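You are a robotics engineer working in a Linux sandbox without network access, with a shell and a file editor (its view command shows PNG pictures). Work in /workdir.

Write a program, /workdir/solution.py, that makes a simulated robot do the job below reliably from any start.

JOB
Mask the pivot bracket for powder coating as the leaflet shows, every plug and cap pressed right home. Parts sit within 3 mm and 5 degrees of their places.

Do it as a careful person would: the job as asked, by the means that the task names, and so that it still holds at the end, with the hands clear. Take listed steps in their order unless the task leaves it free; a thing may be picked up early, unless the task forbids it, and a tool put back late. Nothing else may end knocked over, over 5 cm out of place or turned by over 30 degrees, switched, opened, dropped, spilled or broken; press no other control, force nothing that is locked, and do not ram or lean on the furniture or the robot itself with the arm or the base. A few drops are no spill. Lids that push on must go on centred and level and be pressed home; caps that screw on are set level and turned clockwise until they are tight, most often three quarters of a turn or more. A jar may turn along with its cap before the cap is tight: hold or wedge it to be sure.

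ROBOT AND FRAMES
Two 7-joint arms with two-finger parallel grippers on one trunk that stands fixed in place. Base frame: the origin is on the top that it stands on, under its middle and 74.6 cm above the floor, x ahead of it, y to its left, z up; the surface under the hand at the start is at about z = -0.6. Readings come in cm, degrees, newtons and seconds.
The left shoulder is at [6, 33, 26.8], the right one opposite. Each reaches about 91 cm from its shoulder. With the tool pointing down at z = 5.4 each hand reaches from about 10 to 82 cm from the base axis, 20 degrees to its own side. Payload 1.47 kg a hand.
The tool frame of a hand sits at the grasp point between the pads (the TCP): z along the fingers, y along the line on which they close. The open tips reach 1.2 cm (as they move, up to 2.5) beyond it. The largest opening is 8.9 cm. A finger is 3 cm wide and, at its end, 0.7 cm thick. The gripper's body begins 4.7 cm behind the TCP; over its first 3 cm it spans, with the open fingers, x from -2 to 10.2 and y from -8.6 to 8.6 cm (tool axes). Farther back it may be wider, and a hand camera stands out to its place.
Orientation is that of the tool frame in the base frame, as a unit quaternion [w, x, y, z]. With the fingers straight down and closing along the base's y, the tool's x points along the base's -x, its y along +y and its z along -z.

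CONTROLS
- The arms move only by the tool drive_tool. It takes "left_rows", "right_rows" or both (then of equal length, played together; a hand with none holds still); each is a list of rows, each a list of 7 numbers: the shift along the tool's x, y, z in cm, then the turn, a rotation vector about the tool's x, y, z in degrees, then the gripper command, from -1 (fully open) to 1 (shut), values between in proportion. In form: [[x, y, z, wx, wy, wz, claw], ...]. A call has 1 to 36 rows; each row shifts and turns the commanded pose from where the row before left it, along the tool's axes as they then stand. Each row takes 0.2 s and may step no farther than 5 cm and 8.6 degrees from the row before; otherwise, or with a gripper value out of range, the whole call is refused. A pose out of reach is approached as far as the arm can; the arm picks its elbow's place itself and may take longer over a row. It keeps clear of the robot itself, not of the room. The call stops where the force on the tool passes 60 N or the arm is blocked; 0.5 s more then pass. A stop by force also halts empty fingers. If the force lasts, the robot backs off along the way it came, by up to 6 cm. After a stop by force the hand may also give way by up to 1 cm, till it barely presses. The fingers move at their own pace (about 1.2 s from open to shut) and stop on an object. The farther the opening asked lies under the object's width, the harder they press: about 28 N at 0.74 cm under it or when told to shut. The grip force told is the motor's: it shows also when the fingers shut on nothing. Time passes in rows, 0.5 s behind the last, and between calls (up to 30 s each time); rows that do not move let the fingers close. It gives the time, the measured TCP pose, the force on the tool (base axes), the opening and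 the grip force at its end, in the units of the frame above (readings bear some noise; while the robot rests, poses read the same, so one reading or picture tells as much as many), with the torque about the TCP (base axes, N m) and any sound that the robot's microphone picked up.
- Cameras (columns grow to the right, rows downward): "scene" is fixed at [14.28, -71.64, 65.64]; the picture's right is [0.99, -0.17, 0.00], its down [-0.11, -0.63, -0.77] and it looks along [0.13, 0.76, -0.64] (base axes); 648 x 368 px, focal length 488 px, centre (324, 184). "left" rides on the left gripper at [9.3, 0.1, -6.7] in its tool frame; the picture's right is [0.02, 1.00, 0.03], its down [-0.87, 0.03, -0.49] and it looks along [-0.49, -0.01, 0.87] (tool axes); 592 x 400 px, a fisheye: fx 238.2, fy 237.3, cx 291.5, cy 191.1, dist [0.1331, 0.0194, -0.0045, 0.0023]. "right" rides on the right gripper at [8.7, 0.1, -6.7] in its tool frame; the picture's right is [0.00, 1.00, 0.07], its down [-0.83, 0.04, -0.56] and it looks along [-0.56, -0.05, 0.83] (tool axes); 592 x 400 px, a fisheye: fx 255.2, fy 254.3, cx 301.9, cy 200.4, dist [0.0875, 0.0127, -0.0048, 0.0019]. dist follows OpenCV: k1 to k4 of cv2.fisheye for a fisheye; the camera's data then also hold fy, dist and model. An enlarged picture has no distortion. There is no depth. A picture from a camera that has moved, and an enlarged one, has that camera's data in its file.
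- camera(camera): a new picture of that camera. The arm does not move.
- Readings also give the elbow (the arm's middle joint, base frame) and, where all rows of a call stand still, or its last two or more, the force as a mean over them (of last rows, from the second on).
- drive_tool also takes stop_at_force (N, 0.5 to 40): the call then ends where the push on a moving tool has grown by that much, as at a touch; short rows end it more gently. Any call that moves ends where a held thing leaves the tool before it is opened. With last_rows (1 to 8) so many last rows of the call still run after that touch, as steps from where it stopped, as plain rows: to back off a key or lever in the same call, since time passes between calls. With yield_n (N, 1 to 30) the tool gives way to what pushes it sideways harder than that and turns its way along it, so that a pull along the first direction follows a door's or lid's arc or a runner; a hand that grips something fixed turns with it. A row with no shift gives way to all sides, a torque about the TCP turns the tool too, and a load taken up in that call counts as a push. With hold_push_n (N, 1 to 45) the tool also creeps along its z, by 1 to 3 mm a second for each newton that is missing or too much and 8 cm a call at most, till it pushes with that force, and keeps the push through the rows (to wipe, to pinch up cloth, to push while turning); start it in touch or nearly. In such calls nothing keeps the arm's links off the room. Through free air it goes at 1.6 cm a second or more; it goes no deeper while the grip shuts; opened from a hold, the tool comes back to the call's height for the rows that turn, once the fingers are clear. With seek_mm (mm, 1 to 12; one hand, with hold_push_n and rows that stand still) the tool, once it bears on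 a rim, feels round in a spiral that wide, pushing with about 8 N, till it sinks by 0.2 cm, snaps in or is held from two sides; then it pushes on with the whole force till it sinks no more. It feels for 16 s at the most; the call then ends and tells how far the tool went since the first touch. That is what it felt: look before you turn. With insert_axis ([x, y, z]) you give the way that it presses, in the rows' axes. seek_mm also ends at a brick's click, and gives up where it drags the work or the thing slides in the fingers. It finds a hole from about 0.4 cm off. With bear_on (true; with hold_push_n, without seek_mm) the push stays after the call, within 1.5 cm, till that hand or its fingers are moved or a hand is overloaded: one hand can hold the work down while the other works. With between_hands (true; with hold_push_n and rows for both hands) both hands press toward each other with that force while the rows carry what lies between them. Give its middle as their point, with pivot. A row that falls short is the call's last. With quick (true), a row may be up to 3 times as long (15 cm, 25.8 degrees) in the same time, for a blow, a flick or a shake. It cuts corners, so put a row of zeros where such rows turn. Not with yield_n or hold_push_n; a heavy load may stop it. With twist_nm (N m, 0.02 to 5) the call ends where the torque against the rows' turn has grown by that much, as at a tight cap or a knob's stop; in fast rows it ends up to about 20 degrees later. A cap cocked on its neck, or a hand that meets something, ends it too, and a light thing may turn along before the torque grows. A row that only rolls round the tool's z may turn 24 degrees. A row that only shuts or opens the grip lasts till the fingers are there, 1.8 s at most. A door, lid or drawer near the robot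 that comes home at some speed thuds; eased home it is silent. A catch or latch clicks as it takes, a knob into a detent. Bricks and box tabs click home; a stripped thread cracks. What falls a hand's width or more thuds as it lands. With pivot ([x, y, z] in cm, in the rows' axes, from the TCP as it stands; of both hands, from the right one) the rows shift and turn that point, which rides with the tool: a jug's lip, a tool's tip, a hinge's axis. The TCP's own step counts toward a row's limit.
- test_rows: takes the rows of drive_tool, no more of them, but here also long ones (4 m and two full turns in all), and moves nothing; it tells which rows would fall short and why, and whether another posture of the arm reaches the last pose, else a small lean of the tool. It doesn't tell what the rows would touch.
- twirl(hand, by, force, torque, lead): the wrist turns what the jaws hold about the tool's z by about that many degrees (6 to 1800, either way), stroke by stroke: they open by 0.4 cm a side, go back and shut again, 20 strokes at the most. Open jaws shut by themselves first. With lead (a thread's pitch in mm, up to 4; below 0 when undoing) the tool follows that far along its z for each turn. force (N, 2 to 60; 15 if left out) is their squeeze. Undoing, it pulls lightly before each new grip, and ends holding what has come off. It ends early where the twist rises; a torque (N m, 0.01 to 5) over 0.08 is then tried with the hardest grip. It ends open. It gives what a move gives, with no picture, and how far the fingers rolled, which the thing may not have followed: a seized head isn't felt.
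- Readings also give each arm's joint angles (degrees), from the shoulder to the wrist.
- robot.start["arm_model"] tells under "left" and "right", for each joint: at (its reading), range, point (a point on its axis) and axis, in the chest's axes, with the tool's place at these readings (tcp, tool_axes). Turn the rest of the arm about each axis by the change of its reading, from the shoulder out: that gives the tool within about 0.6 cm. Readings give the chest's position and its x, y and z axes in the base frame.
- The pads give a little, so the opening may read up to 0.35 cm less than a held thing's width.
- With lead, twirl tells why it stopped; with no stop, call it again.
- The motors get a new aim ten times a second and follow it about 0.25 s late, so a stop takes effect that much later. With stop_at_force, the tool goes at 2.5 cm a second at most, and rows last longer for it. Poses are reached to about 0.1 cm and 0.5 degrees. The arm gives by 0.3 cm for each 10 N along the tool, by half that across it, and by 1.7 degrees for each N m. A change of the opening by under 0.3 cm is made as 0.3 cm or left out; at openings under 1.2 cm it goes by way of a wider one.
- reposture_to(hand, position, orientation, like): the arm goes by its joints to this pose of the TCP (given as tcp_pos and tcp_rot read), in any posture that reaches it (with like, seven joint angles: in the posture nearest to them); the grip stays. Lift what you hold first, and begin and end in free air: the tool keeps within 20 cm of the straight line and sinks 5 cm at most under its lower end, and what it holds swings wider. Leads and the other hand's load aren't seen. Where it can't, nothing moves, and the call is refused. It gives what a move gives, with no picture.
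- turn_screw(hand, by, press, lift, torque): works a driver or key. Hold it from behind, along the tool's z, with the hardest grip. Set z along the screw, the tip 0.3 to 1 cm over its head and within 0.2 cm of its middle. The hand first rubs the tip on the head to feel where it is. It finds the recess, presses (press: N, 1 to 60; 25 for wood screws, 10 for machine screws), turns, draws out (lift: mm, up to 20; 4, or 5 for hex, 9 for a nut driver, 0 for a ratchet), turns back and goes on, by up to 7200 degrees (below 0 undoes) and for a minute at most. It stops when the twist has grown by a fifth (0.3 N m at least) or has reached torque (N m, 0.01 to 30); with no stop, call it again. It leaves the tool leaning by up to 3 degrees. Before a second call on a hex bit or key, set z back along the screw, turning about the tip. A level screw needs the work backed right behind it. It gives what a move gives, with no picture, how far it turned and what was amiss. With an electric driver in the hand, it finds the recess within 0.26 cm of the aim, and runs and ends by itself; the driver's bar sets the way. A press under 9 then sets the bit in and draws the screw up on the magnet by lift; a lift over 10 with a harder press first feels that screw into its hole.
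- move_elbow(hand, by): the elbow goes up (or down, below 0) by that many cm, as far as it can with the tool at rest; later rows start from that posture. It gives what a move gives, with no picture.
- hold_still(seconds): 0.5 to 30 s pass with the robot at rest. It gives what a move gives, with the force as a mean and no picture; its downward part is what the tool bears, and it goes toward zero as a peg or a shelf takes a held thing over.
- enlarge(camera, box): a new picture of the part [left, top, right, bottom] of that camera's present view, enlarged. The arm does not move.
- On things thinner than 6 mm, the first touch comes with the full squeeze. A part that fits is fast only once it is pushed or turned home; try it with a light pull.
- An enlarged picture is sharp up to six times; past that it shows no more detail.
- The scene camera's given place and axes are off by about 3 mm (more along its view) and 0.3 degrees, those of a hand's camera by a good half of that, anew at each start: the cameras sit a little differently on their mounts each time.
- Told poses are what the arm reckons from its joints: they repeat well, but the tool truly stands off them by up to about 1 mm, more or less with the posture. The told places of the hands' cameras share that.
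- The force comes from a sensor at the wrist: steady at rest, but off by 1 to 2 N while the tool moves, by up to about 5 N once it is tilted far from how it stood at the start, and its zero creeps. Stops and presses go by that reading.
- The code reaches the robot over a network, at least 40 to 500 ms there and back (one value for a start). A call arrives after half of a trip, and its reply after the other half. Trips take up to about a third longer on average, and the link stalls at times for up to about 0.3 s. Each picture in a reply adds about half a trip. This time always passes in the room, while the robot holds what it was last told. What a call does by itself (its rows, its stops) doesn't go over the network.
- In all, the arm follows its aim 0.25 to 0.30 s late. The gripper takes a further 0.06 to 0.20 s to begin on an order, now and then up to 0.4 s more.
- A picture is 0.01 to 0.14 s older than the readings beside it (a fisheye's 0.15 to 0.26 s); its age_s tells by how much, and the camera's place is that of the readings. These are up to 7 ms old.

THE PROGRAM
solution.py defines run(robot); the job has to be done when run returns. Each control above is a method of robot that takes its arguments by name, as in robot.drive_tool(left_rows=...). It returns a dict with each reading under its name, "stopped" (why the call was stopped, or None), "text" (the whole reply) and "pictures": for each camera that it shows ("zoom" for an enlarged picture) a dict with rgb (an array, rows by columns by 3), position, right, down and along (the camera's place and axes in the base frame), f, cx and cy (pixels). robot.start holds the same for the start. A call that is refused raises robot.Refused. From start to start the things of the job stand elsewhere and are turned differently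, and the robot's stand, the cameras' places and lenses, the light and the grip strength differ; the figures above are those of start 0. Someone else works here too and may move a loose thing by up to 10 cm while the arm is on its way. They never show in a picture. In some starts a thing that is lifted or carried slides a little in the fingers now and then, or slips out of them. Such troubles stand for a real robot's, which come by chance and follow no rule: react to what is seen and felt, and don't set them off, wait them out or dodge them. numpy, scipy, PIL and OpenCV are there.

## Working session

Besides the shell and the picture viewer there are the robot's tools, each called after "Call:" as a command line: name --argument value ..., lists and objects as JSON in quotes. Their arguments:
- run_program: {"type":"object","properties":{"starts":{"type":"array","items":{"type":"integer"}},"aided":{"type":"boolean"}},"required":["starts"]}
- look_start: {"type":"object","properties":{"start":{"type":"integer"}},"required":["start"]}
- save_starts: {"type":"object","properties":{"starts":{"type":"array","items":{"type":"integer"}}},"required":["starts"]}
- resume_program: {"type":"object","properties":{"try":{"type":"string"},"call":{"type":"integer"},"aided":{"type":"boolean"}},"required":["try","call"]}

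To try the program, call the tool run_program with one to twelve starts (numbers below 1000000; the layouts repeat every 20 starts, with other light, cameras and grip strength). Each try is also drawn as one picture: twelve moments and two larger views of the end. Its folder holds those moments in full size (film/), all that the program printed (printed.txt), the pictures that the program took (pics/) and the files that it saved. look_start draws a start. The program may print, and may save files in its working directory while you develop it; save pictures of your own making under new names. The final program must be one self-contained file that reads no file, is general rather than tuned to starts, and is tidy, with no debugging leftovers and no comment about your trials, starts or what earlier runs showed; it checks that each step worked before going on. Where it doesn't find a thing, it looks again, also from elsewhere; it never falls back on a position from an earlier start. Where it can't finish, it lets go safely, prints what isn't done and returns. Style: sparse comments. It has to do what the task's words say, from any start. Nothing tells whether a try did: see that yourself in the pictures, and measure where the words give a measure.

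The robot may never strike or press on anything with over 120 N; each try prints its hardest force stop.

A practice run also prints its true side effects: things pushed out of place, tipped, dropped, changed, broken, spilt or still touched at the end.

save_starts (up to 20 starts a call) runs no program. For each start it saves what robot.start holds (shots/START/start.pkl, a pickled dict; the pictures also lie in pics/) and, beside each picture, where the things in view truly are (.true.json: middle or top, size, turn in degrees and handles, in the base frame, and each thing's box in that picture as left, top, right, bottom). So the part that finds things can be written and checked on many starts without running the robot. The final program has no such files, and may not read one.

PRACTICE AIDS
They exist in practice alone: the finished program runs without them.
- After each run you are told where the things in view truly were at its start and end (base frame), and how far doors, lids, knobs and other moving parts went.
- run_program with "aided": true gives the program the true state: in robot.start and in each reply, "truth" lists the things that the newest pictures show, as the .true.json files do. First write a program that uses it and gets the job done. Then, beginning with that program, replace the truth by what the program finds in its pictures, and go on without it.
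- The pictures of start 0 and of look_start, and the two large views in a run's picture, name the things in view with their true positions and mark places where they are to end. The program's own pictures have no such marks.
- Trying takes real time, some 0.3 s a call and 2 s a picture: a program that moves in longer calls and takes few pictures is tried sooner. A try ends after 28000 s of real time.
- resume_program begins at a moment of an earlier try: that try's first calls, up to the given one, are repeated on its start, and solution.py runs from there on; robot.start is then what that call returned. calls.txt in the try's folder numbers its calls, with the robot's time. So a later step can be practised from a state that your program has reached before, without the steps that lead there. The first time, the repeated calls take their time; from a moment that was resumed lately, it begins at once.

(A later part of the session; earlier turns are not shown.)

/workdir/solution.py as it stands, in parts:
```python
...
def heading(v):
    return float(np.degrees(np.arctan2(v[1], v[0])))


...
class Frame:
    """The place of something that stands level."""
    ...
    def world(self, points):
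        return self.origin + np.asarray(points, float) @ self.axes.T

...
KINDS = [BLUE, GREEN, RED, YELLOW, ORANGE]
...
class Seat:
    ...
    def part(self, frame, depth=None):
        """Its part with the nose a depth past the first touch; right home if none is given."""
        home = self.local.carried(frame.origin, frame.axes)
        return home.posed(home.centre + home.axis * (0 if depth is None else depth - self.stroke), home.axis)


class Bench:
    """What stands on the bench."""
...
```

View /tmp/leaf.png

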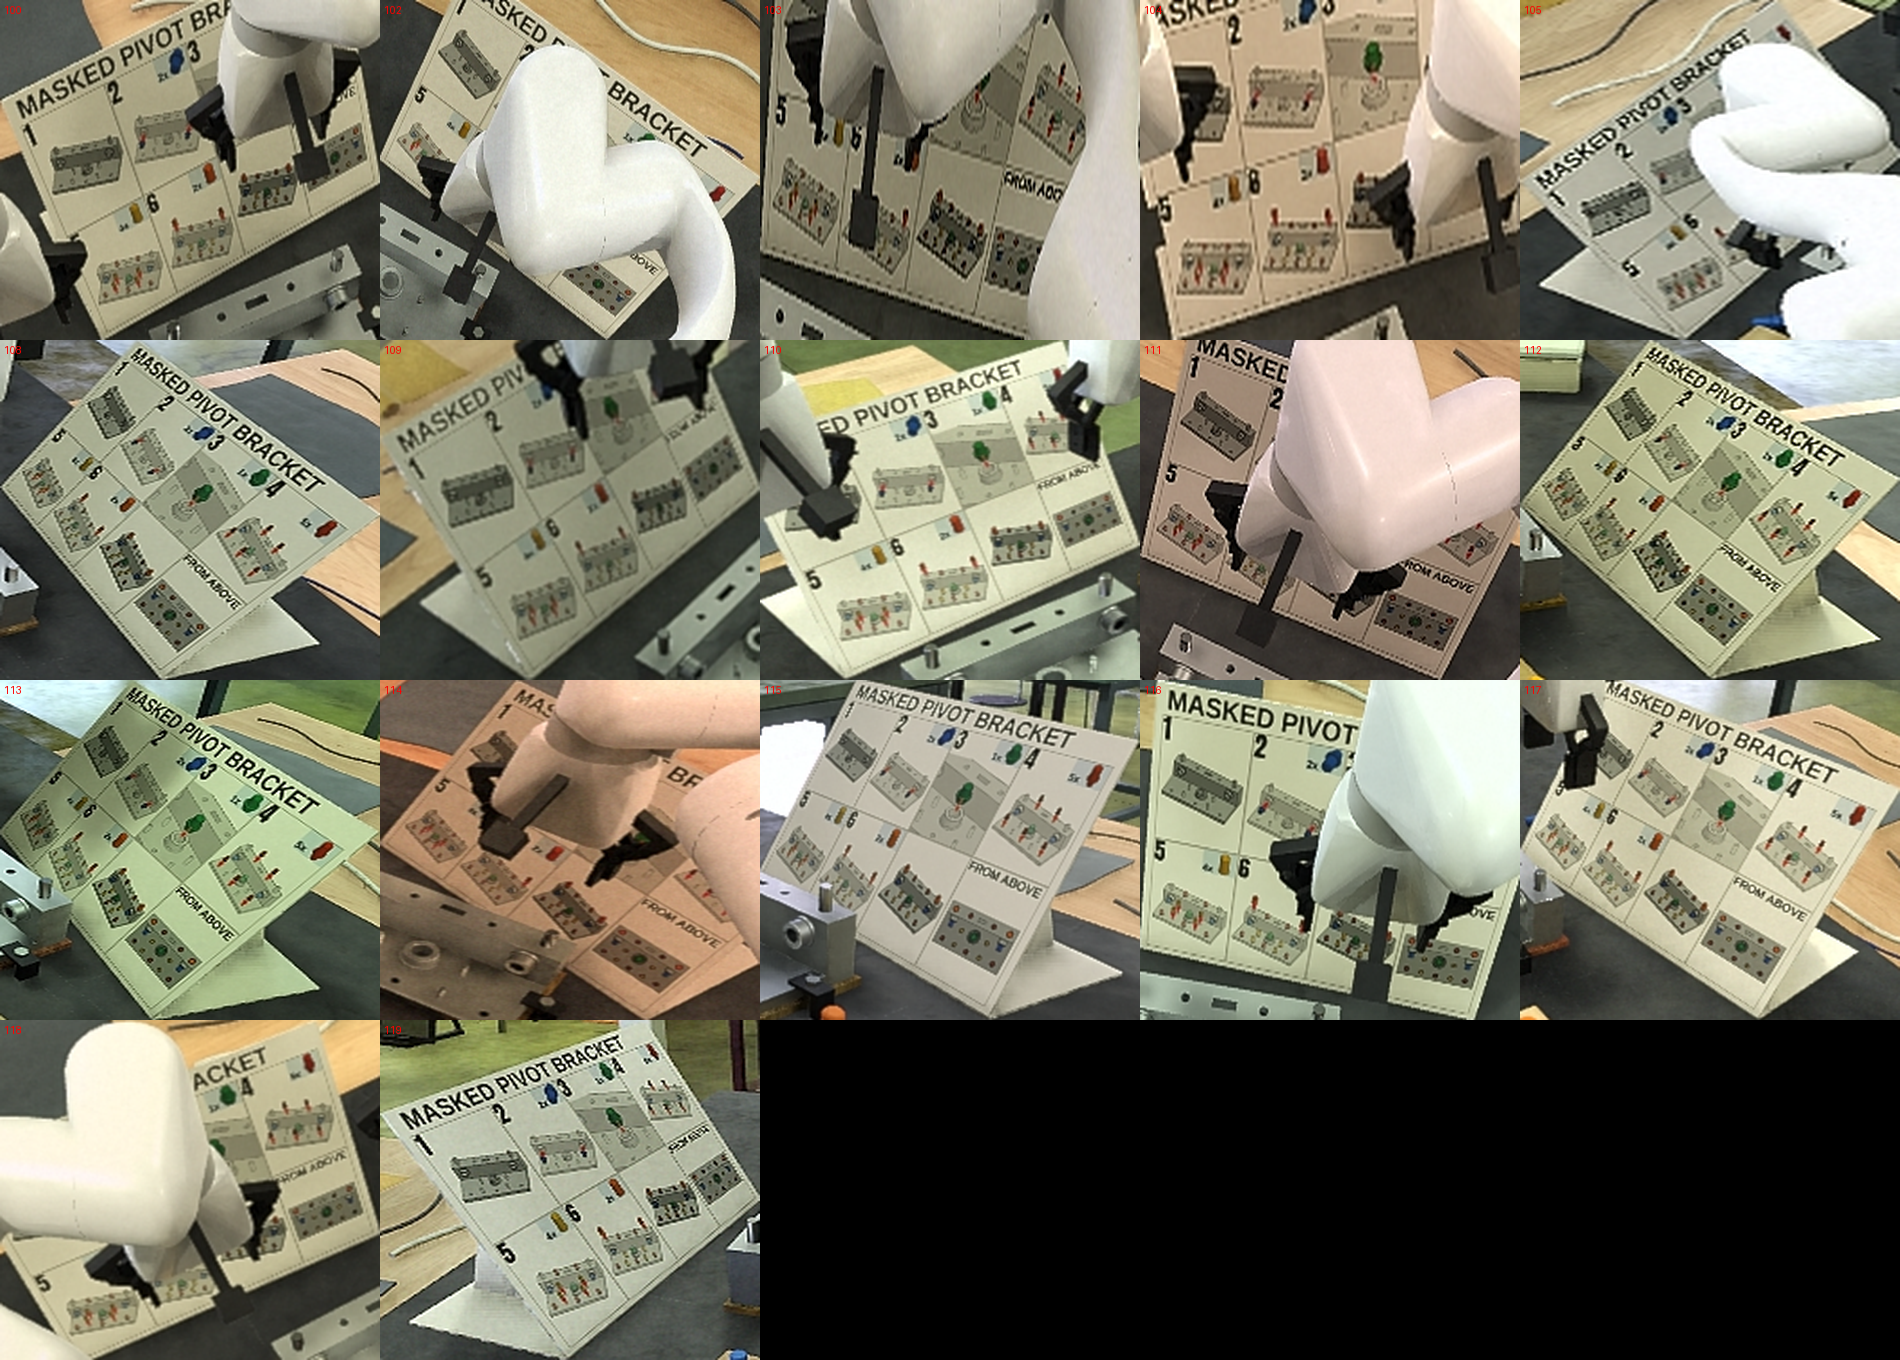

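```bash
cd /workdir && md5sum solution.py && cat src/*.py | md5sum && cp solution.py backup/solution_final_049.py && ls runs | tail -3
```

```text
828e8547172754bc809029cc00c09baa  solution.py
828e8547172754bc809029cc00c09baa  -
049_start82
049_start83
049_start87
```

Call:
run_program --starts '[204,205,206,208,209,210,211,212,213,215,216,220]' --aided false

```text
start 204: the program ran to its end; ended at 1341 s after 975 calls; force stops 0; side effects: none; picture: runs/050_start204/film.png
truly, at the start (base frame, cm): medium masking plug middle [26.9, 12.2, 2.1], turned 5.0 degrees; medium masking plug middle [27.3, 6.7, 2.1], turned 157.0 degrees; large masking plug middle [35.9, 30.5, 1.5], turned -144.0 degrees; small masking plug middle [21.0, 17.2, 2.1], turned -145.0 degrees; small masking plug middle [21.4, 11.8, 2.1], turned 66.0 degrees; small masking plug middle [21.8, 6.3, 2.1], turned 80.0 degrees; small masking plug middle [15.5, 16.8, 2.1], turned -60.0 degrees; small masking plug middle [15.9, 11.4, 2.1], turned -175.0 degrees; thin masking cap middle [28.6, -41.7, 3.0], turned -31.0 degrees; thin masking cap middle [42.6, -42.6, 0.5], turned -147.0 degrees; thin masking cap middle [24.8, -41.2, 3.0], turned -176.0 degrees; thin masking cap middle [20.7, -48.2, 3.0], turned -46.0 degrees; wide masking cap middle [27.9, -37.5, 3.3], turned -39.0 degrees; wide masking cap middle [22.6, -37.4, 3.3], turned 9.0 degrees; plug board middle [21.4, 11.8, 0.8], turned -86.0 degrees; peg board middle [25.9, -42.5, 1.3], turned -101.0 degrees
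truly, at the end (base frame, cm): medium masking plug middle [37.6, -20.5, 6.1], turned -87.0 degrees; medium masking plug middle [36.9, -1.3, 6.1], turned 92.0 degrees; large masking plug middle [36.1, -11.0, 4.5], turned 126.0 degrees; small masking plug middle [31.1, -1.1, 2.8], turned -130.0 degrees; small masking plug middle [31.9, -21.1, 2.7], turned 51.0 degrees; small masking plug middle [31.1, -11.1, 2.7], turned 79.0 degrees; small masking plug middle [41.5, -15.2, 8.7], turned 1.0 degrees; small masking plug middle [41.2, -6.2, 8.7], turned -125.0 degrees; thin masking cap middle [36.0, -6.0, 3.7], turned 76.0 degrees; thin masking cap middle [31.6, -16.1, 3.7], turned 169.0 degrees; thin masking cap middle [36.3, -16.0, 3.6], turned -27.0 degrees; thin masking cap middle [31.2, -6.2, 3.6], turned 28.0 degrees; wide masking cap middle [40.9, -0.3, 10.0], turned -23.0 degrees; wide masking cap middle [41.8, -21.2, 9.9], turned 24.0 degrees; peg board middle [25.9, -42.5, 1.3], turned -101.0 degrees; leaflet middle [60.9, -21.6, 13.1], turned -94.0 degrees

start 205: the program ran to its end; ended at 1276 s after 1149 calls; force stops 0; side effects: none; picture: runs/050_start205/film.png
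truly, at the start (base frame, cm): medium masking plug middle [43.6, 19.3, 1.9], turned 6.0 degrees; medium masking plug middle [45.1, 9.7, 0.7], turned 52.0 degrees; large masking plug middle [44.1, 24.8, 1.9], turned 31.0 degrees; small masking plug middle [38.6, 25.3, 1.9], turned -142.0 degrees; small masking plug middle [38.1, 19.8, 1.9], turned 41.0 degrees; small masking plug middle [27.8, 11.0, 0.5], turned -41.0 degrees; small masking plug middle [28.3, 34.3, 0.5], turned 126.0 degrees; small masking plug middle [32.6, 20.2, 1.9], turned 39.0 degrees; thin masking cap middle [32.0, -38.5, 0.3], turned -107.0 degrees; thin masking cap middle [23.9, -41.4, 2.8], turned -115.0 degrees; thin masking cap middle [21.1, -37.0, 2.8], turned 131.0 degrees; thin masking cap middle [17.3, -38.1, 2.8], turned 93.0 degrees; wide masking cap middle [27.2, -33.7, 3.1], turned -103.0 degrees; wide masking cap middle [25.7, -29.2, 3.1], turned 9.0 degrees; plug board middle [38.1, 19.8, 0.6], turned -95.0 degrees; leaflet middle [60.3, -5.1, 12.9], turned -92.0 degrees
truly, at the end (base frame, cm): medium masking plug middle [38.7, 0.5, 5.9], turned -99.0 degrees; medium masking plug middle [35.7, -18.5, 5.9], turned 81.0 degrees; large masking plug middle [36.1, -8.8, 4.3], turned -74.0 degrees; small masking plug middle [31.1, -8.0, 2.5], turned 158.0 degrees; small masking plug middle [29.9, -18.0, 2.5], turned -20.0 degrees; small masking plug middle [40.5, -14.1, 8.5], turned 112.0 degrees; small masking plug middle [41.9, -5.2, 8.5], turned -77.0 degrees; small masking plug middle [33.1, 1.8, 2.5], turned -21.0 degrees; thin masking cap middle [30.5, -13.0, 3.4], turned 98.0 degrees; thin masking cap middle [32.1, -3.1, 3.4], turned -144.0 degrees; thin masking cap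 middle [36.9, -3.9, 3.4], turned 11.0 degrees; thin masking cap middle [35.3, -13.7, 3.4], turned -43.0 degrees; wide masking cap middle [42.9, 0.7, 9.7], turned -14.0 degrees; wide masking cap middle [39.5, -20.0, 9.7], turned -21.0 degrees; peg board middle [24.0, -36.8, 1.1], turned -126.0 degrees; plug board middle [38.1, 19.8, 0.6], turned -95.0 degrees

start 206: the program ran to its end; ended at 1155 s after 1041 calls; force stops 0; side effects: none; picture: runs/050_start206/film.png
truly, at the start (base frame, cm): medium masking plug middle [32.6, 17.7, 1.5], turned 65.0 degrees; medium masking plug middle [28.3, 14.3, 1.5], turned 51.0 degrees; large masking plug middle [47.1, 31.6, 0.9], turned -93.0 degrees; small masking plug middle [33.4, 25.5, 1.5], turned 8.0 degrees; small masking plug middle [29.1, 22.0, 1.5], turned 29.0 degrees; small masking plug middle [24.8, 18.5, 1.5], turned -160.0 degrees; small masking plug middle [45.6, 39.9, 0.1], turned -31.0 degrees; small masking plug middle [25.6, 26.3, 1.5], turned -76.0 degrees; thin masking cap middle [23.7, -20.1, 2.4], turned 48.0 degrees; thin masking cap middle [20.4, -24.0, 2.4], turned 61.0 degrees; thin masking cap middle [17.9, -19.3, 2.4], turned 172.0 degrees; thin masking cap middle [19.2, -33.9, -0.1], turned -118.0 degrees; wide masking cap middle [22.7, -15.2, 2.7], turned -84.0 degrees; wide masking cap middle [18.3, -12.8, 2.7], turned 130.0 degrees; plug board middle [29.1, 22.0, 0.1], turned -141.0 degrees; leaflet middle [61.9, 2.6, 12.5], turned -100.0 degrees
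truly, at the end (base frame, cm): medium masking plug middle [40.0, 3.9, 5.4], turned 82.0 degrees; medium masking plug middle [36.6, -15.0, 5.4], turned 79.0 degrees; large masking plug middle [37.3, -5.3, 3.9], turned 161.0 degrees; small masking plug middle [32.3, -4.4, 2.1], turned -51.0 degrees; small masking plug middle [30.9, -14.3, 2.1], turned -30.0 degrees; small masking plug middle [43.2, -1.8, 8.2], turned -145.0 degrees; small masking plug middle [41.6, -10.7, 8.1], turned -150.0 degrees; small masking plug middle [34.5, 5.4, 2.1], turned 163.0 degrees; thin masking cap middle [38.2, -0.4, 3.0], turned 150.0 degrees; thin masking cap middle [36.3, -10.2, 3.0], turned 150.0 degrees; thin masking cap middle [33.4, 0.5, 3.0], turned 88.0 degrees; thin masking cap middle [31.6, -9.4, 3.0], turned 84.0 degrees; wide masking cap middle [44.3, 4.1, 9.3], turned -114.0 degrees; wide masking cap middle [40.5, -16.6, 9.3], turned 85.0 degrees; plug board middle [29.1, 22.0, 0.1], turned -141.0 degrees; peg board middle [18.6, -19.9, 0.6], turned -102.0 degrees

start 208: the program ran to its end; ended at 1124 s after 1001 calls; force stops 0; side effects: none; picture: runs/050_start208/film.png
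truly, at the start (base frame, cm): medium masking plug middle [35.1, 34.1, 2.1], turned -162.0 degrees; medium masking plug middle [37.9, 29.4, 2.1], turned -54.0 degrees; large masking plug middle [32.3, 38.8, 2.1], turned -60.0 degrees; small masking plug middle [27.6, 36.0, 2.1], turned 141.0 degrees; small masking plug middle [30.4, 31.3, 2.1], turned 172.0 degrees; small masking plug middle [33.2, 26.6, 2.1], turned -139.0 degrees; small masking plug middle [22.8, 33.2, 2.1], turned -143.0 degrees; small masking plug middle [25.6, 28.5, 2.1], turned -67.0 degrees; thin masking cap middle [42.9, -31.0, 3.0], turned 135.0 degrees; thin masking cap middle [39.6, -36.2, 3.0], turned 158.0 degrees; thin masking cap middle [35.8, -28.4, 2.3], turned 162.0 degrees; thin masking cap middle [34.8, -33.2, 3.0], turned -176.0 degrees; wide masking cap middle [41.8, -27.5, 3.3], turned -130.0 degrees; wide masking cap middle [37.9, -24.5, 3.3], turned 83.0 degrees; leaflet middle [63.5, -0.3, 13.1], turned -81.0 degrees; plug board middle [30.4, 31.3, 0.8], turned -59.0 degrees
truly, at the end (base frame, cm): medium masking plug middle [40.1, -9.5, 6.1], turned 104.0 degrees; medium masking plug middle [35.3, 9.1, 6.1], turned -76.0 degrees; large masking plug middle [36.6, -0.5, 4.5], turned -165.0 degrees; small masking plug middle [34.6, -11.3, 2.7], turned 35.0 degrees; small masking plug middle [29.6, 8.1, 2.7], turned 142.0 degrees; small masking plug middle [31.7, -1.7, 2.7], turned -169.0 degrees; small masking plug middle [42.7, -3.5, 8.7], turned -113.0 degrees; small masking plug middle [40.5, 5.2, 8.7], turned -52.0 degrees; thin masking cap middle [37.8, -5.3, 3.6], turned -104.0 degrees; thin masking cap middle [35.3, 4.4, 3.6], turned -177.0 degrees; thin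 masking cap middle [33.2, -6.5, 3.6], turned 133.0 degrees; thin masking cap middle [30.7, 3.2, 3.6], turned -116.0 degrees; wide masking cap middle [39.0, 11.0, 9.9], turned -56.0 degrees; wide masking cap middle [44.2, -9.3, 9.9], turned 144.0 degrees; plug board middle [30.4, 31.3, 0.8], turned -59.0 degrees; peg board middle [39.9, -30.4, 1.3], turned -100.0 degrees

start 209: the program ran to its end; ended at 1281 s after 1031 calls; force stops 1, the hardest at 60 N; side effects: none; picture: runs/050_start209/film.png
truly, at the start (base frame, cm): medium masking plug middle [26.8, 25.4, 1.7], turned 25.0 degrees; medium masking plug middle [29.9, 20.9, 1.7], turned 120.0 degrees; large masking plug middle [23.7, 30.0, 1.7], turned 81.0 degrees; small masking plug middle [19.2, 26.9, 1.7], turned -7.0 degrees; small masking plug middle [22.3, 22.3, 1.7], turned -105.0 degrees; small masking plug middle [25.4, 17.8, 1.7], turned 2.0 degrees; small masking plug middle [5.0, 11.0, 0.2], turned 127.0 degrees; small masking plug middle [17.8, 19.2, 1.7], turned -142.0 degrees; thin masking cap middle [42.7, -42.0, 2.6], turned 139.0 degrees; thin masking cap middle [41.8, -46.4, 2.6], turned 165.0 degrees; thin masking cap middle [39.1, -41.9, 1.9], turned -34.0 degrees; thin masking cap middle [36.5, -45.4, 2.6], turned 13.0 degrees; wide masking cap middle [47.2, -36.2, 2.9], turned -67.0 degrees; wide masking cap middle [40.0, -34.0, 2.2], turned -35.0 degrees; leaflet middle [59.5, 3.8, 12.7], turned -62.0 degrees; peg board middle [42.5, -40.3, 0.8], turned -110.0 degrees
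truly, at the end (base frame, cm): medium masking plug middle [39.2, -15.1, 5.6], turned -60.0 degrees; medium masking plug middle [29.5, 1.5, 5.6], turned 121.0 degrees; large masking plug middle [33.4, -7.4, 4.1], turned 81.0 degrees; small masking plug middle [24.4, -1.1, 2.3], turned 128.0 degrees; small masking plug middle [34.5, -18.3, 2.3], turned 0.0 degrees; small masking plug middle [29.1, -9.9, 2.3], turned 33.0 degrees; small masking plug middle [40.1, -8.7, 8.3], turned 108.0 degrees; small masking plug middle [35.6, -0.9, 8.3], turned -52.0 degrees; thin masking cap middle [30.9, -3.1, 3.2], turned -41.0 degrees; thin masking cap middle [35.9, -11.7, 3.2], turned -165.0 degrees; thin masking cap middle [31.8, -14.1, 3.2], turned 176.0 degrees; thin masking cap middle [26.7, -5.5, 3.2], turned 132.0 degrees; wide masking cap middle [32.6, 4.3, 9.5], turned 38.0 degrees; wide masking cap middle [43.2, -13.8, 9.5], turned 155.0 degrees; offcuts tub middle [38.1, 50.7, 4.4], turned -58.0 degrees; peg board middle [42.5, -40.3, 0.8], turned -110.0 degrees

start 210: the program ran to its end; ended at 1171 s after 984 calls; force stops 1, the hardest at 60 N; side effects: none; picture: runs/050_start210/film.png
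truly, at the start (base frame, cm): medium masking plug middle [40.7, 23.3, 2.0], turned -47.0 degrees; medium masking plug middle [39.3, 18.0, 2.0], turned 39.0 degrees; large masking plug middle [51.8, 22.1, 1.4], turned -40.0 degrees; small masking plug middle [36.8, 30.1, 2.0], turned -84.0 degrees; small masking plug middle [35.4, 24.7, 2.0], turned 139.0 degrees; small masking plug middle [34.0, 19.4, 2.0], turned 104.0 degrees; small masking plug middle [31.4, 31.4, 2.0], turned -40.0 degrees; small masking plug middle [30.0, 26.1, 2.0], turned 67.0 degrees; thin masking cap middle [39.3, -35.8, 2.9], turned 12.0 degrees; thin masking cap middle [41.4, -39.2, 2.2], turned 76.0 degrees; thin masking cap middle [36.3, -33.0, 2.9], turned 155.0 degrees; thin masking cap middle [19.3, -32.8, 0.4], turned -169.0 degrees; wide masking cap middle [42.4, -26.9, 3.2], turned 48.0 degrees; wide masking cap middle [34.1, -28.6, 3.2], turned 64.0 degrees; plug board middle [35.4, 24.7, 0.6], turned -105.0 degrees; leaflet middle [62.3, -13.0, 12.9], turned -96.0 degrees
truly, at the end (base frame, cm): medium masking plug middle [39.5, 5.6, 5.9], turned -99.0 degrees; medium masking plug middle [36.2, -13.4, 5.9], turned -100.0 degrees; large masking plug middle [36.7, -3.7, 4.4], turned -130.0 degrees; small masking plug middle [31.8, -2.8, 2.6], turned -159.0 degrees; small masking plug middle [30.5, -12.8, 2.6], turned 80.0 degrees; small masking plug middle [33.9, 6.9, 2.6], turned 28.0 degrees; small masking plug middle [42.6, -0.1, 8.6], turned -101.0 degrees; small masking plug middle [41.1, -9.0, 8.6], turned 52.0 degrees; thin masking cap middle [37.6, 1.2, 3.5], turned 117.0 degrees; thin masking cap middle [32.9, 2.0, 3.5], turned 132.0 degrees; thin masking cap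 middle [35.9, -8.6, 3.5], turned -54.0 degrees; thin masking cap middle [31.2, -7.8, 3.5], turned 174.0 degrees; wide masking cap middle [40.1, -14.9, 9.8], turned 92.0 degrees; wide masking cap middle [43.7, 5.8, 9.8], turned 111.0 degrees; peg board middle [38.0, -33.2, 1.1], turned -99.0 degrees; plug board middle [35.4, 24.7, 0.6], turned -105.0 degrees

start 211: the program ran to its end; ended at 1293 s after 1201 calls; force stops 0; side effects: none; picture: runs/050_start211/film.png
truly, at the start (base frame, cm): medium masking plug middle [33.5, 37.9, 2.3], turned 27.0 degrees; medium masking plug middle [18.4, 20.8, 1.1], turned 154.0 degrees; large masking plug middle [31.1, 42.9, 2.3], turned -94.0 degrees; small masking plug middle [26.2, 40.6, 2.3], turned 75.0 degrees; small masking plug middle [28.5, 35.6, 2.3], turned -1.0 degrees; small masking plug middle [30.8, 30.6, 2.3], turned 47.0 degrees; small masking plug middle [21.2, 38.2, 2.3], turned 155.0 degrees; small masking plug middle [23.5, 33.3, 2.3], turned -102.0 degrees; thin masking cap middle [26.9, -26.8, 3.2], turned 174.0 degrees; thin masking cap middle [30.6, -30.5, 3.2], turned 64.0 degrees; thin masking cap middle [22.6, -28.5, 3.2], turned -153.0 degrees; thin masking cap middle [20.5, -31.4, 3.2], turned 49.0 degrees; wide masking cap middle [24.6, -18.7, 3.5], turned 177.0 degrees; wide masking cap middle [18.3, -23.2, 3.5], turned -164.0 degrees; leaflet middle [56.3, 4.6, 13.3], turned -86.0 degrees; plug board middle [28.5, 35.6, 0.9], turned -65.0 degrees
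truly, at the end (base frame, cm): medium masking plug middle [30.1, -7.3, 6.2], turned -90.0 degrees; medium masking plug middle [29.9, 11.9, 6.2], turned -90.0 degrees; large masking plug middle [28.9, 2.3, 4.7], turned 131.0 degrees; small masking plug middle [24.4, -7.7, 2.9], turned -60.0 degrees; small masking plug middle [24.2, 12.3, 2.9], turned -31.0 degrees; small masking plug middle [23.9, 2.3, 2.9], turned 16.0 degrees; small masking plug middle [34.1, -2.1, 8.9], turned 155.0 degrees; small masking plug middle [34.0, 6.9, 8.9], turned -87.0 degrees; thin masking cap middle [28.9, -2.7, 3.8], turned -156.0 degrees; thin masking cap middle [28.8, 7.3, 3.8], turned 139.0 degrees; thin masking cap middle [24.0, 7.2, 3.8], turned 175.0 degrees; thin masking cap middle [24.1, -2.7, 3.8], turned 35.0 degrees; wide masking cap middle [34.0, 12.8, 10.1], turned 163.0 degrees; wide masking cap middle [34.2, -8.2, 10.1], turned 121.0 degrees; plug board middle [28.5, 35.6, 0.9], turned -65.0 degrees; peg board middle [23.2, -27.0, 1.4], turned -67.0 degrees

start 212: the program ran to its end; ended at 1204 s after 963 calls; force stops 0; side effects: none; picture: runs/050_start212/film.png
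truly, at the start (base frame, cm): medium masking plug middle [26.3, 17.1, 1.4], turned -166.0 degrees; medium masking plug middle [26.5, 11.6, 1.4], turned 134.0 degrees; large masking plug middle [26.2, 22.6, 1.4], turned 89.0 degrees; small masking plug middle [20.7, 22.4, 1.4], turned -138.0 degrees; small masking plug middle [20.8, 16.9, 1.4], turned 144.0 degrees; small masking plug middle [37.2, 14.4, -0.1], turned 79.0 degrees; small masking plug middle [18.5, 32.6, -0.1], turned -12.0 degrees; small masking plug middle [15.3, 16.8, 1.4], turned 53.0 degrees; thin masking cap middle [41.5, -35.5, 2.3], turned 42.0 degrees; thin masking cap middle [43.2, -40.9, 2.3], turned -148.0 degrees; thin masking cap middle [34.7, -37.6, 2.3], turned 58.0 degrees; thin masking cap middle [38.3, -41.5, 2.3], turned -44.0 degrees; wide masking cap middle [38.6, -28.6, 2.6], turned 114.0 degrees; wide masking cap middle [31.7, -33.8, 2.6], turned 74.0 degrees; leaflet middle [62.6, -10.5, 12.4], turned -76.0 degrees; plug board middle [20.8, 16.9, 0.0], turned -88.0 degrees
truly, at the end (base frame, cm): medium masking plug middle [41.1, -14.4, 5.3], turned 77.0 degrees; medium masking plug middle [38.0, 4.6, 5.3], turned 99.0 degrees; large masking plug middle [38.5, -5.1, 3.8], turned 89.0 degrees; small masking plug middle [32.4, 4.1, 2.0], turned -48.0 degrees; small masking plug middle [33.6, -5.8, 2.0], turned 174.0 degrees; small masking plug middle [42.9, 0.2, 8.0], turned -131.0 degrees; small masking plug middle [44.4, -8.7, 8.0], turned -124.0 degrees; small masking plug middle [35.5, -15.6, 2.0], turned 173.0 degrees; thin masking cap middle [39.3, -10.0, 2.9], turned -153.0 degrees; thin masking cap middle [37.8, -0.1, 3.0], turned 33.0 degrees; thin masking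 cap middle [34.5, -10.8, 2.9], turned 133.0 degrees; thin masking cap middle [33.0, -0.9, 2.9], turned 30.0 degrees; wide masking cap middle [42.0, 6.1, 9.3], turned 173.0 degrees; wide masking cap middle [45.3, -14.6, 9.2], turned 134.0 degrees; peg board middle [37.6, -36.8, 0.5], turned -73.0 degrees; plug board middle [20.8, 16.9, 0.0], turned -88.0 degrees

start 213: the program ran to its end; ended at 1295 s after 1071 calls; force stops 1, the hardest at 60 N; side effects: none; picture: runs/050_start213/film.png
truly, at the start (base frame, cm): medium masking plug middle [28.4, 21.5, 1.3], turned 123.0 degrees; medium masking plug middle [33.1, 18.6, 1.3], turned 61.0 degrees; large masking plug middle [23.7, 24.3, 1.3], turned 70.0 degrees; small masking plug middle [20.8, 19.7, 1.3], turned 17.0 degrees; small masking plug middle [25.5, 16.8, 1.3], turned 9.0 degrees; small masking plug middle [30.2, 13.9, 1.3], turned 106.0 degrees; small masking plug middle [18.4, 28.0, -0.1], turned 55.0 degrees; small masking plug middle [22.6, 12.1, 1.3], turned -42.0 degrees; thin masking cap middle [40.1, -35.8, 1.5], turned -97.0 degrees; thin masking cap middle [46.6, -37.6, 2.2], turned -125.0 degrees; thin masking cap middle [35.3, -39.9, 2.2], turned 127.0 degrees; thin masking cap middle [38.6, -43.1, 2.2], turned -65.0 degrees; wide masking cap middle [37.5, -32.9, 2.5], turned 51.0 degrees; wide masking cap middle [34.0, -35.4, 2.5], turned 37.0 degrees; leaflet middle [57.4, -5.2, 12.3], turned -68.0 degrees; peg board middle [39.9, -37.5, 0.5], turned -48.0 degrees
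truly, at the end (base frame, cm): medium masking plug middle [41.4, -16.5, 5.3], turned 125.0 degrees; medium masking plug middle [30.4, -0.8, 5.3], turned -55.0 degrees; large masking plug middle [35.0, -9.2, 3.7], turned 70.0 degrees; small masking plug middle [36.7, -2.6, 7.9], turned 92.0 degrees; small masking plug middle [37.0, -20.0, 2.0], turned 39.0 degrees; small masking plug middle [30.9, -12.1, 2.0], turned 106.0 degrees; small masking plug middle [41.8, -9.9, 8.0], turned -129.0 degrees; small masking plug middle [25.5, -3.7, 1.9], turned -42.0 degrees; thin masking cap middle [34.0, -16.1, 2.8], turned 155.0 degrees; thin masking cap middle [32.1, -5.2, 2.8], turned 26.0 degrees; thin masking cap middle [28.2, -7.9, 2.8], turned -115.0 degrees; thin masking cap middle [37.9, -13.3, 2.8], turned 52.0 degrees; wide masking cap middle [33.2, 2.3, 9.2], turned 140.0 degrees; wide masking cap middle [45.3, -14.8, 9.2], turned 142.0 degrees; offcuts tub middle [30.5, 47.2, 3.9], turned -46.0 degrees; peg board middle [39.9, -37.6, 0.5], turned -48.0 degrees

start 215: the program ran to its end; ended at 1065 s after 979 calls; force stops 1, the hardest at 60 N; side effects: none; picture: runs/050_start215/film.png
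truly, at the start (base frame, cm): medium masking plug middle [34.0, 15.7, 1.6], turned 108.0 degrees; medium masking plug middle [37.0, 11.1, 1.6], turned 82.0 degrees; large masking plug middle [44.0, 25.6, 1.0], turned 27.0 degrees; small masking plug middle [26.3, 17.1, 1.6], turned -105.0 degrees; small masking plug middle [29.4, 12.6, 1.6], turned -29.0 degrees; small masking plug middle [32.5, 8.0, 1.6], turned 167.0 degrees; small masking plug middle [20.9, 29.5, 0.1], turned 147.0 degrees; small masking plug middle [24.8, 9.5, 1.6], turned 174.0 degrees; thin masking cap middle [39.0, -36.5, 2.5], turned 50.0 degrees; thin masking cap middle [44.2, -44.0, 2.5], turned -175.0 degrees; thin masking cap middle [34.4, -42.4, 2.5], turned 171.0 degrees; thin masking cap middle [39.6, -46.4, 2.5], turned 4.0 degrees; wide masking cap middle [39.6, -33.3, 2.8], turned 59.0 degrees; wide masking cap middle [33.5, -34.9, 2.8], turned -77.0 degrees; plug board middle [29.4, 12.6, 0.2], turned -56.0 degrees; peg board middle [38.5, -39.4, 0.7], turned -57.0 degrees
truly, at the end (base frame, cm): medium masking plug middle [41.9, -20.1, 5.5], turned 105.0 degrees; medium masking plug middle [37.0, -1.5, 5.5], turned 105.0 degrees; large masking plug middle [38.4, -11.1, 4.0], turned -63.0 degrees; small masking plug middle [31.4, -2.6, 2.2], turned -134.0 degrees; small masking plug middle [36.5, -22.0, 2.2], turned -44.0 degrees; small masking plug middle [33.6, -12.4, 2.2], turned 167.0 degrees; small masking plug middle [44.6, -14.1, 8.2], turned -78.0 degrees; small masking plug middle [42.3, -5.4, 8.2], turned -173.0 degrees; thin masking cap middle [32.5, -7.5, 3.1], turned 141.0 degrees; thin masking cap middle [39.6, -16.0, 3.1], turned -56.0 degrees; thin masking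 cap middle [35.0, -17.2, 3.1], turned -84.0 degrees; thin masking cap middle [37.1, -6.3, 3.1], turned -131.0 degrees; wide masking cap middle [40.7, 0.4, 9.4], turned 134.0 degrees; wide masking cap middle [46.1, -19.9, 9.4], turned 13.0 degrees; peg board middle [38.5, -39.4, 0.7], turned -57.0 degrees; offcuts tub middle [51.8, 48.0, 4.3], turned -71.0 degrees

start 216: the program ran to its end; ended at 1172 s after 1032 calls; force stops 0; side effects: none; picture: runs/050_start216/film.png
truly, at the start (base frame, cm): medium masking plug middle [50.6, 34.6, 2.0], turned 107.0 degrees; medium masking plug middle [51.8, 29.2, 2.0], turned 92.0 degrees; large masking plug middle [49.4, 39.9, 2.0], turned -33.0 degrees; small masking plug middle [44.1, 38.7, 2.0], turned -59.0 degrees; small masking plug middle [45.3, 33.3, 2.0], turned 67.0 degrees; small masking plug middle [46.5, 28.0, 2.0], turned -141.0 degrees; small masking plug middle [38.7, 37.5, 2.0], turned -51.0 degrees; small masking plug middle [39.9, 32.1, 2.0], turned -95.0 degrees; thin masking cap middle [26.6, -17.1, 2.9], turned 30.0 degrees; thin masking cap middle [42.7, -29.0, 0.4], turned -18.0 degrees; thin masking cap middle [19.3, -20.5, 2.9], turned 103.0 degrees; thin masking cap middle [19.6, -25.1, 2.2], turned 136.0 degrees; wide masking cap middle [26.7, -13.5, 2.5], turned -121.0 degrees; wide masking cap middle [19.1, -11.4, 3.2], turned -50.0 degrees; plug board middle [45.3, 33.3, 0.6], turned -77.0 degrees; leaflet middle [58.8, -3.8, 13.0], turned -92.0 degrees
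truly, at the end (base frame, cm): medium masking plug middle [37.5, -4.2, 5.9], turned 90.0 degrees; medium masking plug middle [37.4, 15.0, 5.9], turned 90.0 degrees; large masking plug middle [36.3, 5.4, 4.4], turned -153.0 degrees; small masking plug middle [31.6, 15.4, 2.6], turned -149.0 degrees; small masking plug middle [31.7, -4.6, 2.6], turned 7.0 degrees; small masking plug middle [31.3, 5.4, 2.6], turned 159.0 degrees; small masking plug middle [41.5, 1.0, 8.6], turned -126.0 degrees; small masking plug middle [41.5, 10.0, 8.6], turned -155.0 degrees; thin masking cap middle [36.3, 0.4, 3.5], turned 104.0 degrees; thin masking cap middle [31.5, 0.4, 3.5], turned -145.0 degrees; thin masking cap middle [36.3, 10.4, 3.5], turned -167.0 degrees; thin masking cap middle [31.5, 10.4, 3.5], turned 152.0 degrees; wide masking cap middle [41.6, -5.0, 9.8], turned -117.0 degrees; wide masking cap middle [41.4, 16.0, 9.8], turned -48.0 degrees; plug board middle [45.3, 33.3, 0.6], turned -77.0 degrees; peg board middle [22.7, -18.4, 1.1], turned -83.0 degrees

start 220: the program ran to its end; ended at 1036 s after 1040 calls; force stops 0; side effects: none; picture: runs/050_start220/film.png
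truly, at the start (base frame, cm): medium masking plug middle [30.1, 33.6, 1.7], turned 82.0 degrees; medium masking plug middle [33.2, 29.0, 1.7], turned 137.0 degrees; large masking plug middle [40.1, 40.7, 1.1], turned 110.0 degrees; small masking plug middle [22.5, 35.0, 1.7], turned -147.0 degrees; small masking plug middle [25.6, 30.5, 1.7], turned 156.0 degrees; small masking plug middle [28.6, 25.9, 1.7], turned -22.0 degrees; small masking plug middle [17.9, 31.9, 1.7], turned 41.0 degrees; small masking plug middle [21.0, 27.4, 1.7], turned -6.0 degrees; thin masking cap middle [30.6, -23.7, 2.6], turned -138.0 degrees; thin masking cap middle [30.9, -29.2, 1.9], turned 174.0 degrees; thin masking cap middle [24.4, -28.6, 2.6], turned -19.0 degrees; thin masking cap middle [26.9, -31.5, 2.6], turned 11.0 degrees; wide masking cap middle [29.0, -18.7, 2.9], turned -9.0 degrees; wide masking cap middle [20.5, -24.3, 2.2], turned -49.0 degrees; leaflet middle [60.2, 1.1, 12.7], turned -81.0 degrees; plug board middle [25.6, 30.5, 0.3], turned -56.0 degrees
truly, at the end (base frame, cm): medium masking plug middle [37.7, -8.2, 5.6], turned -87.0 degrees; medium masking plug middle [36.7, 11.0, 5.6], turned 93.0 degrees; large masking plug middle [36.1, 1.3, 4.1], turned 34.0 degrees; small masking plug middle [32.0, -8.9, 2.3], turned -81.0 degrees; small masking plug middle [31.0, 11.1, 2.3], turned -160.0 degrees; small masking plug middle [31.1, 1.1, 2.3], turned -22.0 degrees; small masking plug middle [41.5, -2.9, 8.3], turned 71.0 degrees; small masking plug middle [41.1, 6.1, 8.3], turned 52.0 degrees; thin masking cap middle [31.0, 6.1, 3.2], turned -122.0 degrees; thin masking cap middle [31.5, -3.9, 3.2], turned 156.0 degrees; thin masking cap middle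 [35.8, 6.3, 3.2], turned -128.0 degrees; thin masking cap middle [36.3, -3.7, 3.2], turned 134.0 degrees; wide masking cap middle [40.8, 12.1, 9.5], turned 27.0 degrees; wide masking cap middle [41.8, -8.9, 9.5], turned -45.0 degrees; plug board middle [25.6, 30.5, 0.3], turned -56.0 degrees; peg board middle [26.4, -26.4, 0.8], turned -70.0 degrees
```

```bash
cd /workdir && md5sum solution.py && ls runs/050_start204 && head -5 runs/050_start204/calls.txt | cut -c1-220; for d in runs/050_start*; do echo "$d printed: $(grep -c 'Not done' $d/printed.txt) left-tool: $(grep -c 'left the tool' $d/calls.txt) thud: $(grep -c thud $d/calls.txt)"; done
python3 - <<'E'
import numpy as np
R={204:"37.6,-20.5,6.1;36.9,-1.3,6.1;36.1,-11.0,4.5;31.1,-1.1,2.8;31.9,-21.1,2.7;31.1,-11.1,2.7;41.5,-15.2,8.7;41.2,-6.2,8.7;36.0,-6.0,3.7;31.6,-16.1,3.7;36.3,-16.0,3.6;31.2,-6.2,3.6;40.9,-0.3,10.0;41.8,-21.2,9.9",
205:"38.7,0.5,5.9;35.7,-18.5,5.9;36.1,-8.8,4.3;31.1,-8.0,2.5;29.9,-18.0,2.5;40.5,-14.1,8.5;41.9,-5.2,8.5;33.1,1.8,2.5;30.5,-13.0,3.4;32.1,-3.1,3.4;36.9,-3.9,3.4;35.3,-13.7,3.4;42.9,0.7,9.7;39.5,-20.0,9.7",
206:"40.0,3.9,5.4;36.6,-15.0,5.4;37.3,-5.3,3.9;32.3,-4.4,2.1;30.9,-14.3,2.1;43.2,-1.8,8.2;41.6,-10.7,8.1;34.5,5.4,2.1;38.2,-0.4,3.0;36.3,-10.2,3.0;33.4,0.5,3.0;31.6,-9.4,3.0;44.3,4.1,9.3;40.5,-16.6,9.3",
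208:"40.1,-9.5,6.1;35.3,9.1,6.1;36.6,-0.5,4.5;34.6,-11.3,2.7;29.6,8.1,2.7;31.7,-1.7,2.7;42.7,-3.5,8.7;40.5,5.2,8.7;37.8,-5.3,3.6;35.3,4.4,3.6;33.2,-6.5,3.6;30.7,3.2,3.6;39.0,11.0,9.9;44.2,-9.3,9.9",
209:"39.2,-15.1,5.6;29.5,1.5,5.6;33.4,-7.4,4.1;24.4,-1.1,2.3;34.5,-18.3,2.3;29.1,-9.9,2.3;40.1,-8.7,8.3;35.6,-0.9,8.3;30.9,-3.1,3.2;35.9,-11.7,3.2;31.8,-14.1,3.2;26.7,-5.5,3.2;32.6,4.3,9.5;43.2,-13.8,9.5",
210:"39.5,5.6,5.9;36.2,-13.4,5.9;36.7,-3.7,4.4;31.8,-2.8,2.6;30.5,-12.8,2.6;33.9,6.9,2.6;42.6,-0.1,8.6;41.1,-9.0,8.6;37.6,1.2,3.5;32.9,2.0,3.5;35.9,-8.6,3.5;31.2,-7.8,3.5;40.1,-14.9,9.8;43.7,5.8,9.8",
211:"30.1,-7.3,6.2;29.9,11.9,6.2;28.9,2.3,4.7;24.4,-7.7,2.9;24.2,12.3,2.9;23.9,2.3,2.9;34.1,-2.1,8.9;34.0,6.9,8.9;28.9,-2.7,3.8;28.8,7.3,3.8;24.0,7.2,3.8;24.1,-2.7,3.8;34.0,12.8,10.1;34.2,-8.2,10.1",
212:"41.1,-14.4,5.3;38.0,4.6,5.3;38.5,-5.1,3.8;32.4,4.1,2.0;33.6,-5.8,2.0;42.9,0.2,8.0;44.4,-8.7,8.0;35.5,-15.6,2.0;39.3,-10.0,2.9;37.8,-0.1,3.0;34.5,-10.8,2.9;33.0,-0.9,2.9;42.0,6.1,9.3;45.3,-14.6,9.2",
213:"41.4,-16.5,5.3;30.4,-0.8,5.3;35.0,-9.2,3.7;36.7,-2.6,7.9;37.0,-20.0,2.0;30.9,-12.1,2.0;41.8,-9.9,8.0;25.5,-3.7,1.9;34.0,-16.1,2.8;32.1,-5.2,2.8;28.2,-7.9,2.8;37.9,-13.3,2.8;33.2,2.3,9.2;45.3,-14.8,9.2",
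215:"41.9,-20.1,5.5;37.0,-1.5,5.5;38.4,-11.1,4.0;31.4,-2.6,2.2;36.5,-22.0,2.2;33.6,-12.4,2.2;44.6,-14.1,8.2;42.3,-5.4,8.2;32.5,-7.5,3.1;39.6,-16.0,3.1;35.0,-17.2,3.1;37.1,-6.3,3.1;40.7,0.4,9.4;46.1,-19.9,9.4",
216:"37.5,-4.2,5.9;37.4,15.0,5.9;36.3,5.4,4.4;31.6,15.4,2.6;31.7,-4.6,2.6;31.3,5.4,2.6;41.5,1.0,8.6;41.5,10.0,8.6;36.3,0.4,3.5;31.5,0.4,3.5;36.3,10.4,3.5;31.5,10.4,3.5;41.6,-5.0,9.8;41.4,16.0,9.8",
220:"37.7,-8.2,5.6;36.7,11.0,5.6;36.1,1.3,4.1;32.0,-8.9,2.3;31.0,11.1,2.3;31.1,1.1,2.3;41.5,-2.9,8.3;41.1,6.1,8.3;31.0,6.1,3.2;31.5,-3.9,3.2;35.8,6.3,3.2;36.3,-3.7,3.2;40.8,12.1,9.5;41.8,-8.9,9.5"}
import solution as S
from scipy.optimize import least_squares
b=S.Bench(S.Frame([0,0,0],0),[])
M=np.array([s.part(b.bracket).centre for s in b.seats]); K=np.array([S.KINDS.index(s.kind) for s in b.seats])
for s,t in R.items():
    P=np.array([[float(v) for v in p.split(',')] for p in t.split(';')])
    x=np.r_[P[2]-M[2],S.heading(P[12:].mean(0)-P[2])]
    W=S.Frame(x[:3],x[3]).world(M)
    idx=[int(np.argmin(np.linalg.norm(W-p,axis=1)+99*(K!=k))) for p,k in zip(P,K)]
    r=least_squares(lambda x:(S.Frame(x[:3],x[3]).world(M[idx])-P).ravel(),x).fun.reshape(-1,3)
    print(s,'distinct seats',len(set(idx)),'worst mm %.1f'%(10*np.linalg.norm(r,axis=1).max()))
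E
rm -rf __pycache__
```

```text
828e8547172754bc809029cc00c09baa  solution.py
calls.txt
film
film.png
pics
printed.txt
solution.py
1 0.2 s test_rows
2 3.5 s drive_tool
3 4.7 s drive_tool
4 5.1 s test_rows
5 13.2 s drive_tool
runs/050_start204 printed: 0 left-tool: 0 thud: 0
runs/050_start205 printed: 0 left-tool: 0 thud: 0
runs/050_start206 printed: 0 left-tool: 0 thud: 0
runs/050_start208 printed: 0 left-tool: 0 thud: 0
runs/050_start209 printed: 0 left-tool: 0 thud: 0
runs/050_start210 printed: 0 left-tool: 0 thud: 0
runs/050_start211 printed: 0 left-tool: 0 thud: 0
runs/050_start212 printed: 0 left-tool: 0 thud: 0
runs/050_start213 printed: 0 left-tool: 0 thud: 0
runs/050_start215 printed: 0 left-tool: 0 thud: 0
runs/050_start216 printed: 0 left-tool: 0 thud: 0
runs/050_start220 printed: 0 left-tool: 0 thud: 0
204 distinct seats 14 worst mm 1.0
205 distinct seats 14 worst mm 1.1
206 distinct seats 14 worst mm 0.9
208 distinct seats 14 worst mm 1.0
209 distinct seats 14 worst mm 0.8
210 distinct seats 14 worst mm 0.6
211 distinct seats 14 worst mm 0.7
212 distinct seats 14 worst mm 1.2
213 distinct seats 14 worst mm 0.8
215 distinct seats 14 worst mm 0.9
216 distinct seats 14 worst mm 0.7
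220 distinct seats 14 worst mm 0.5
```

View /workdir/runs/050_start209/film.png

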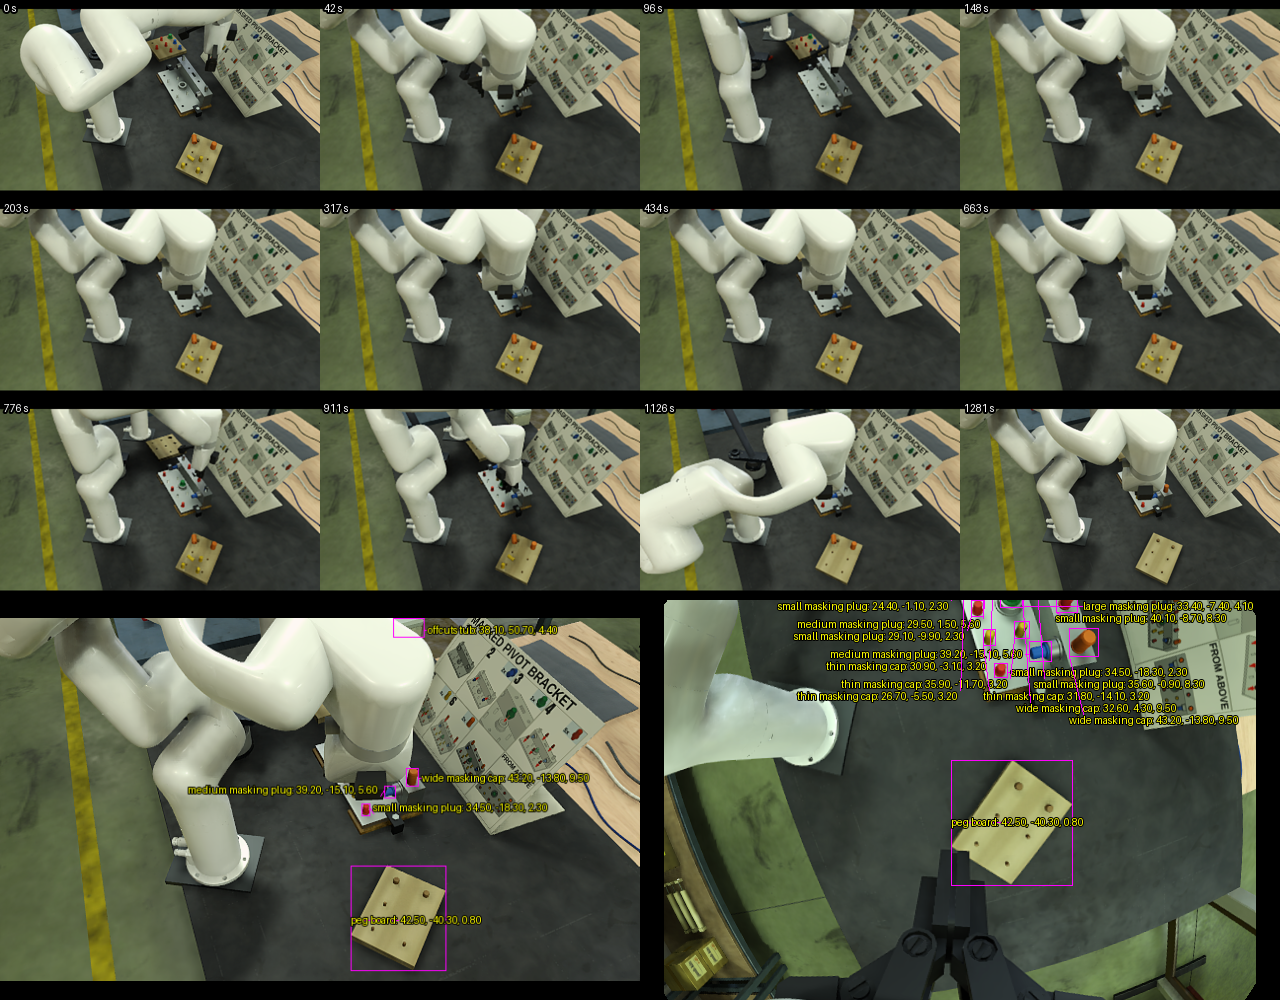

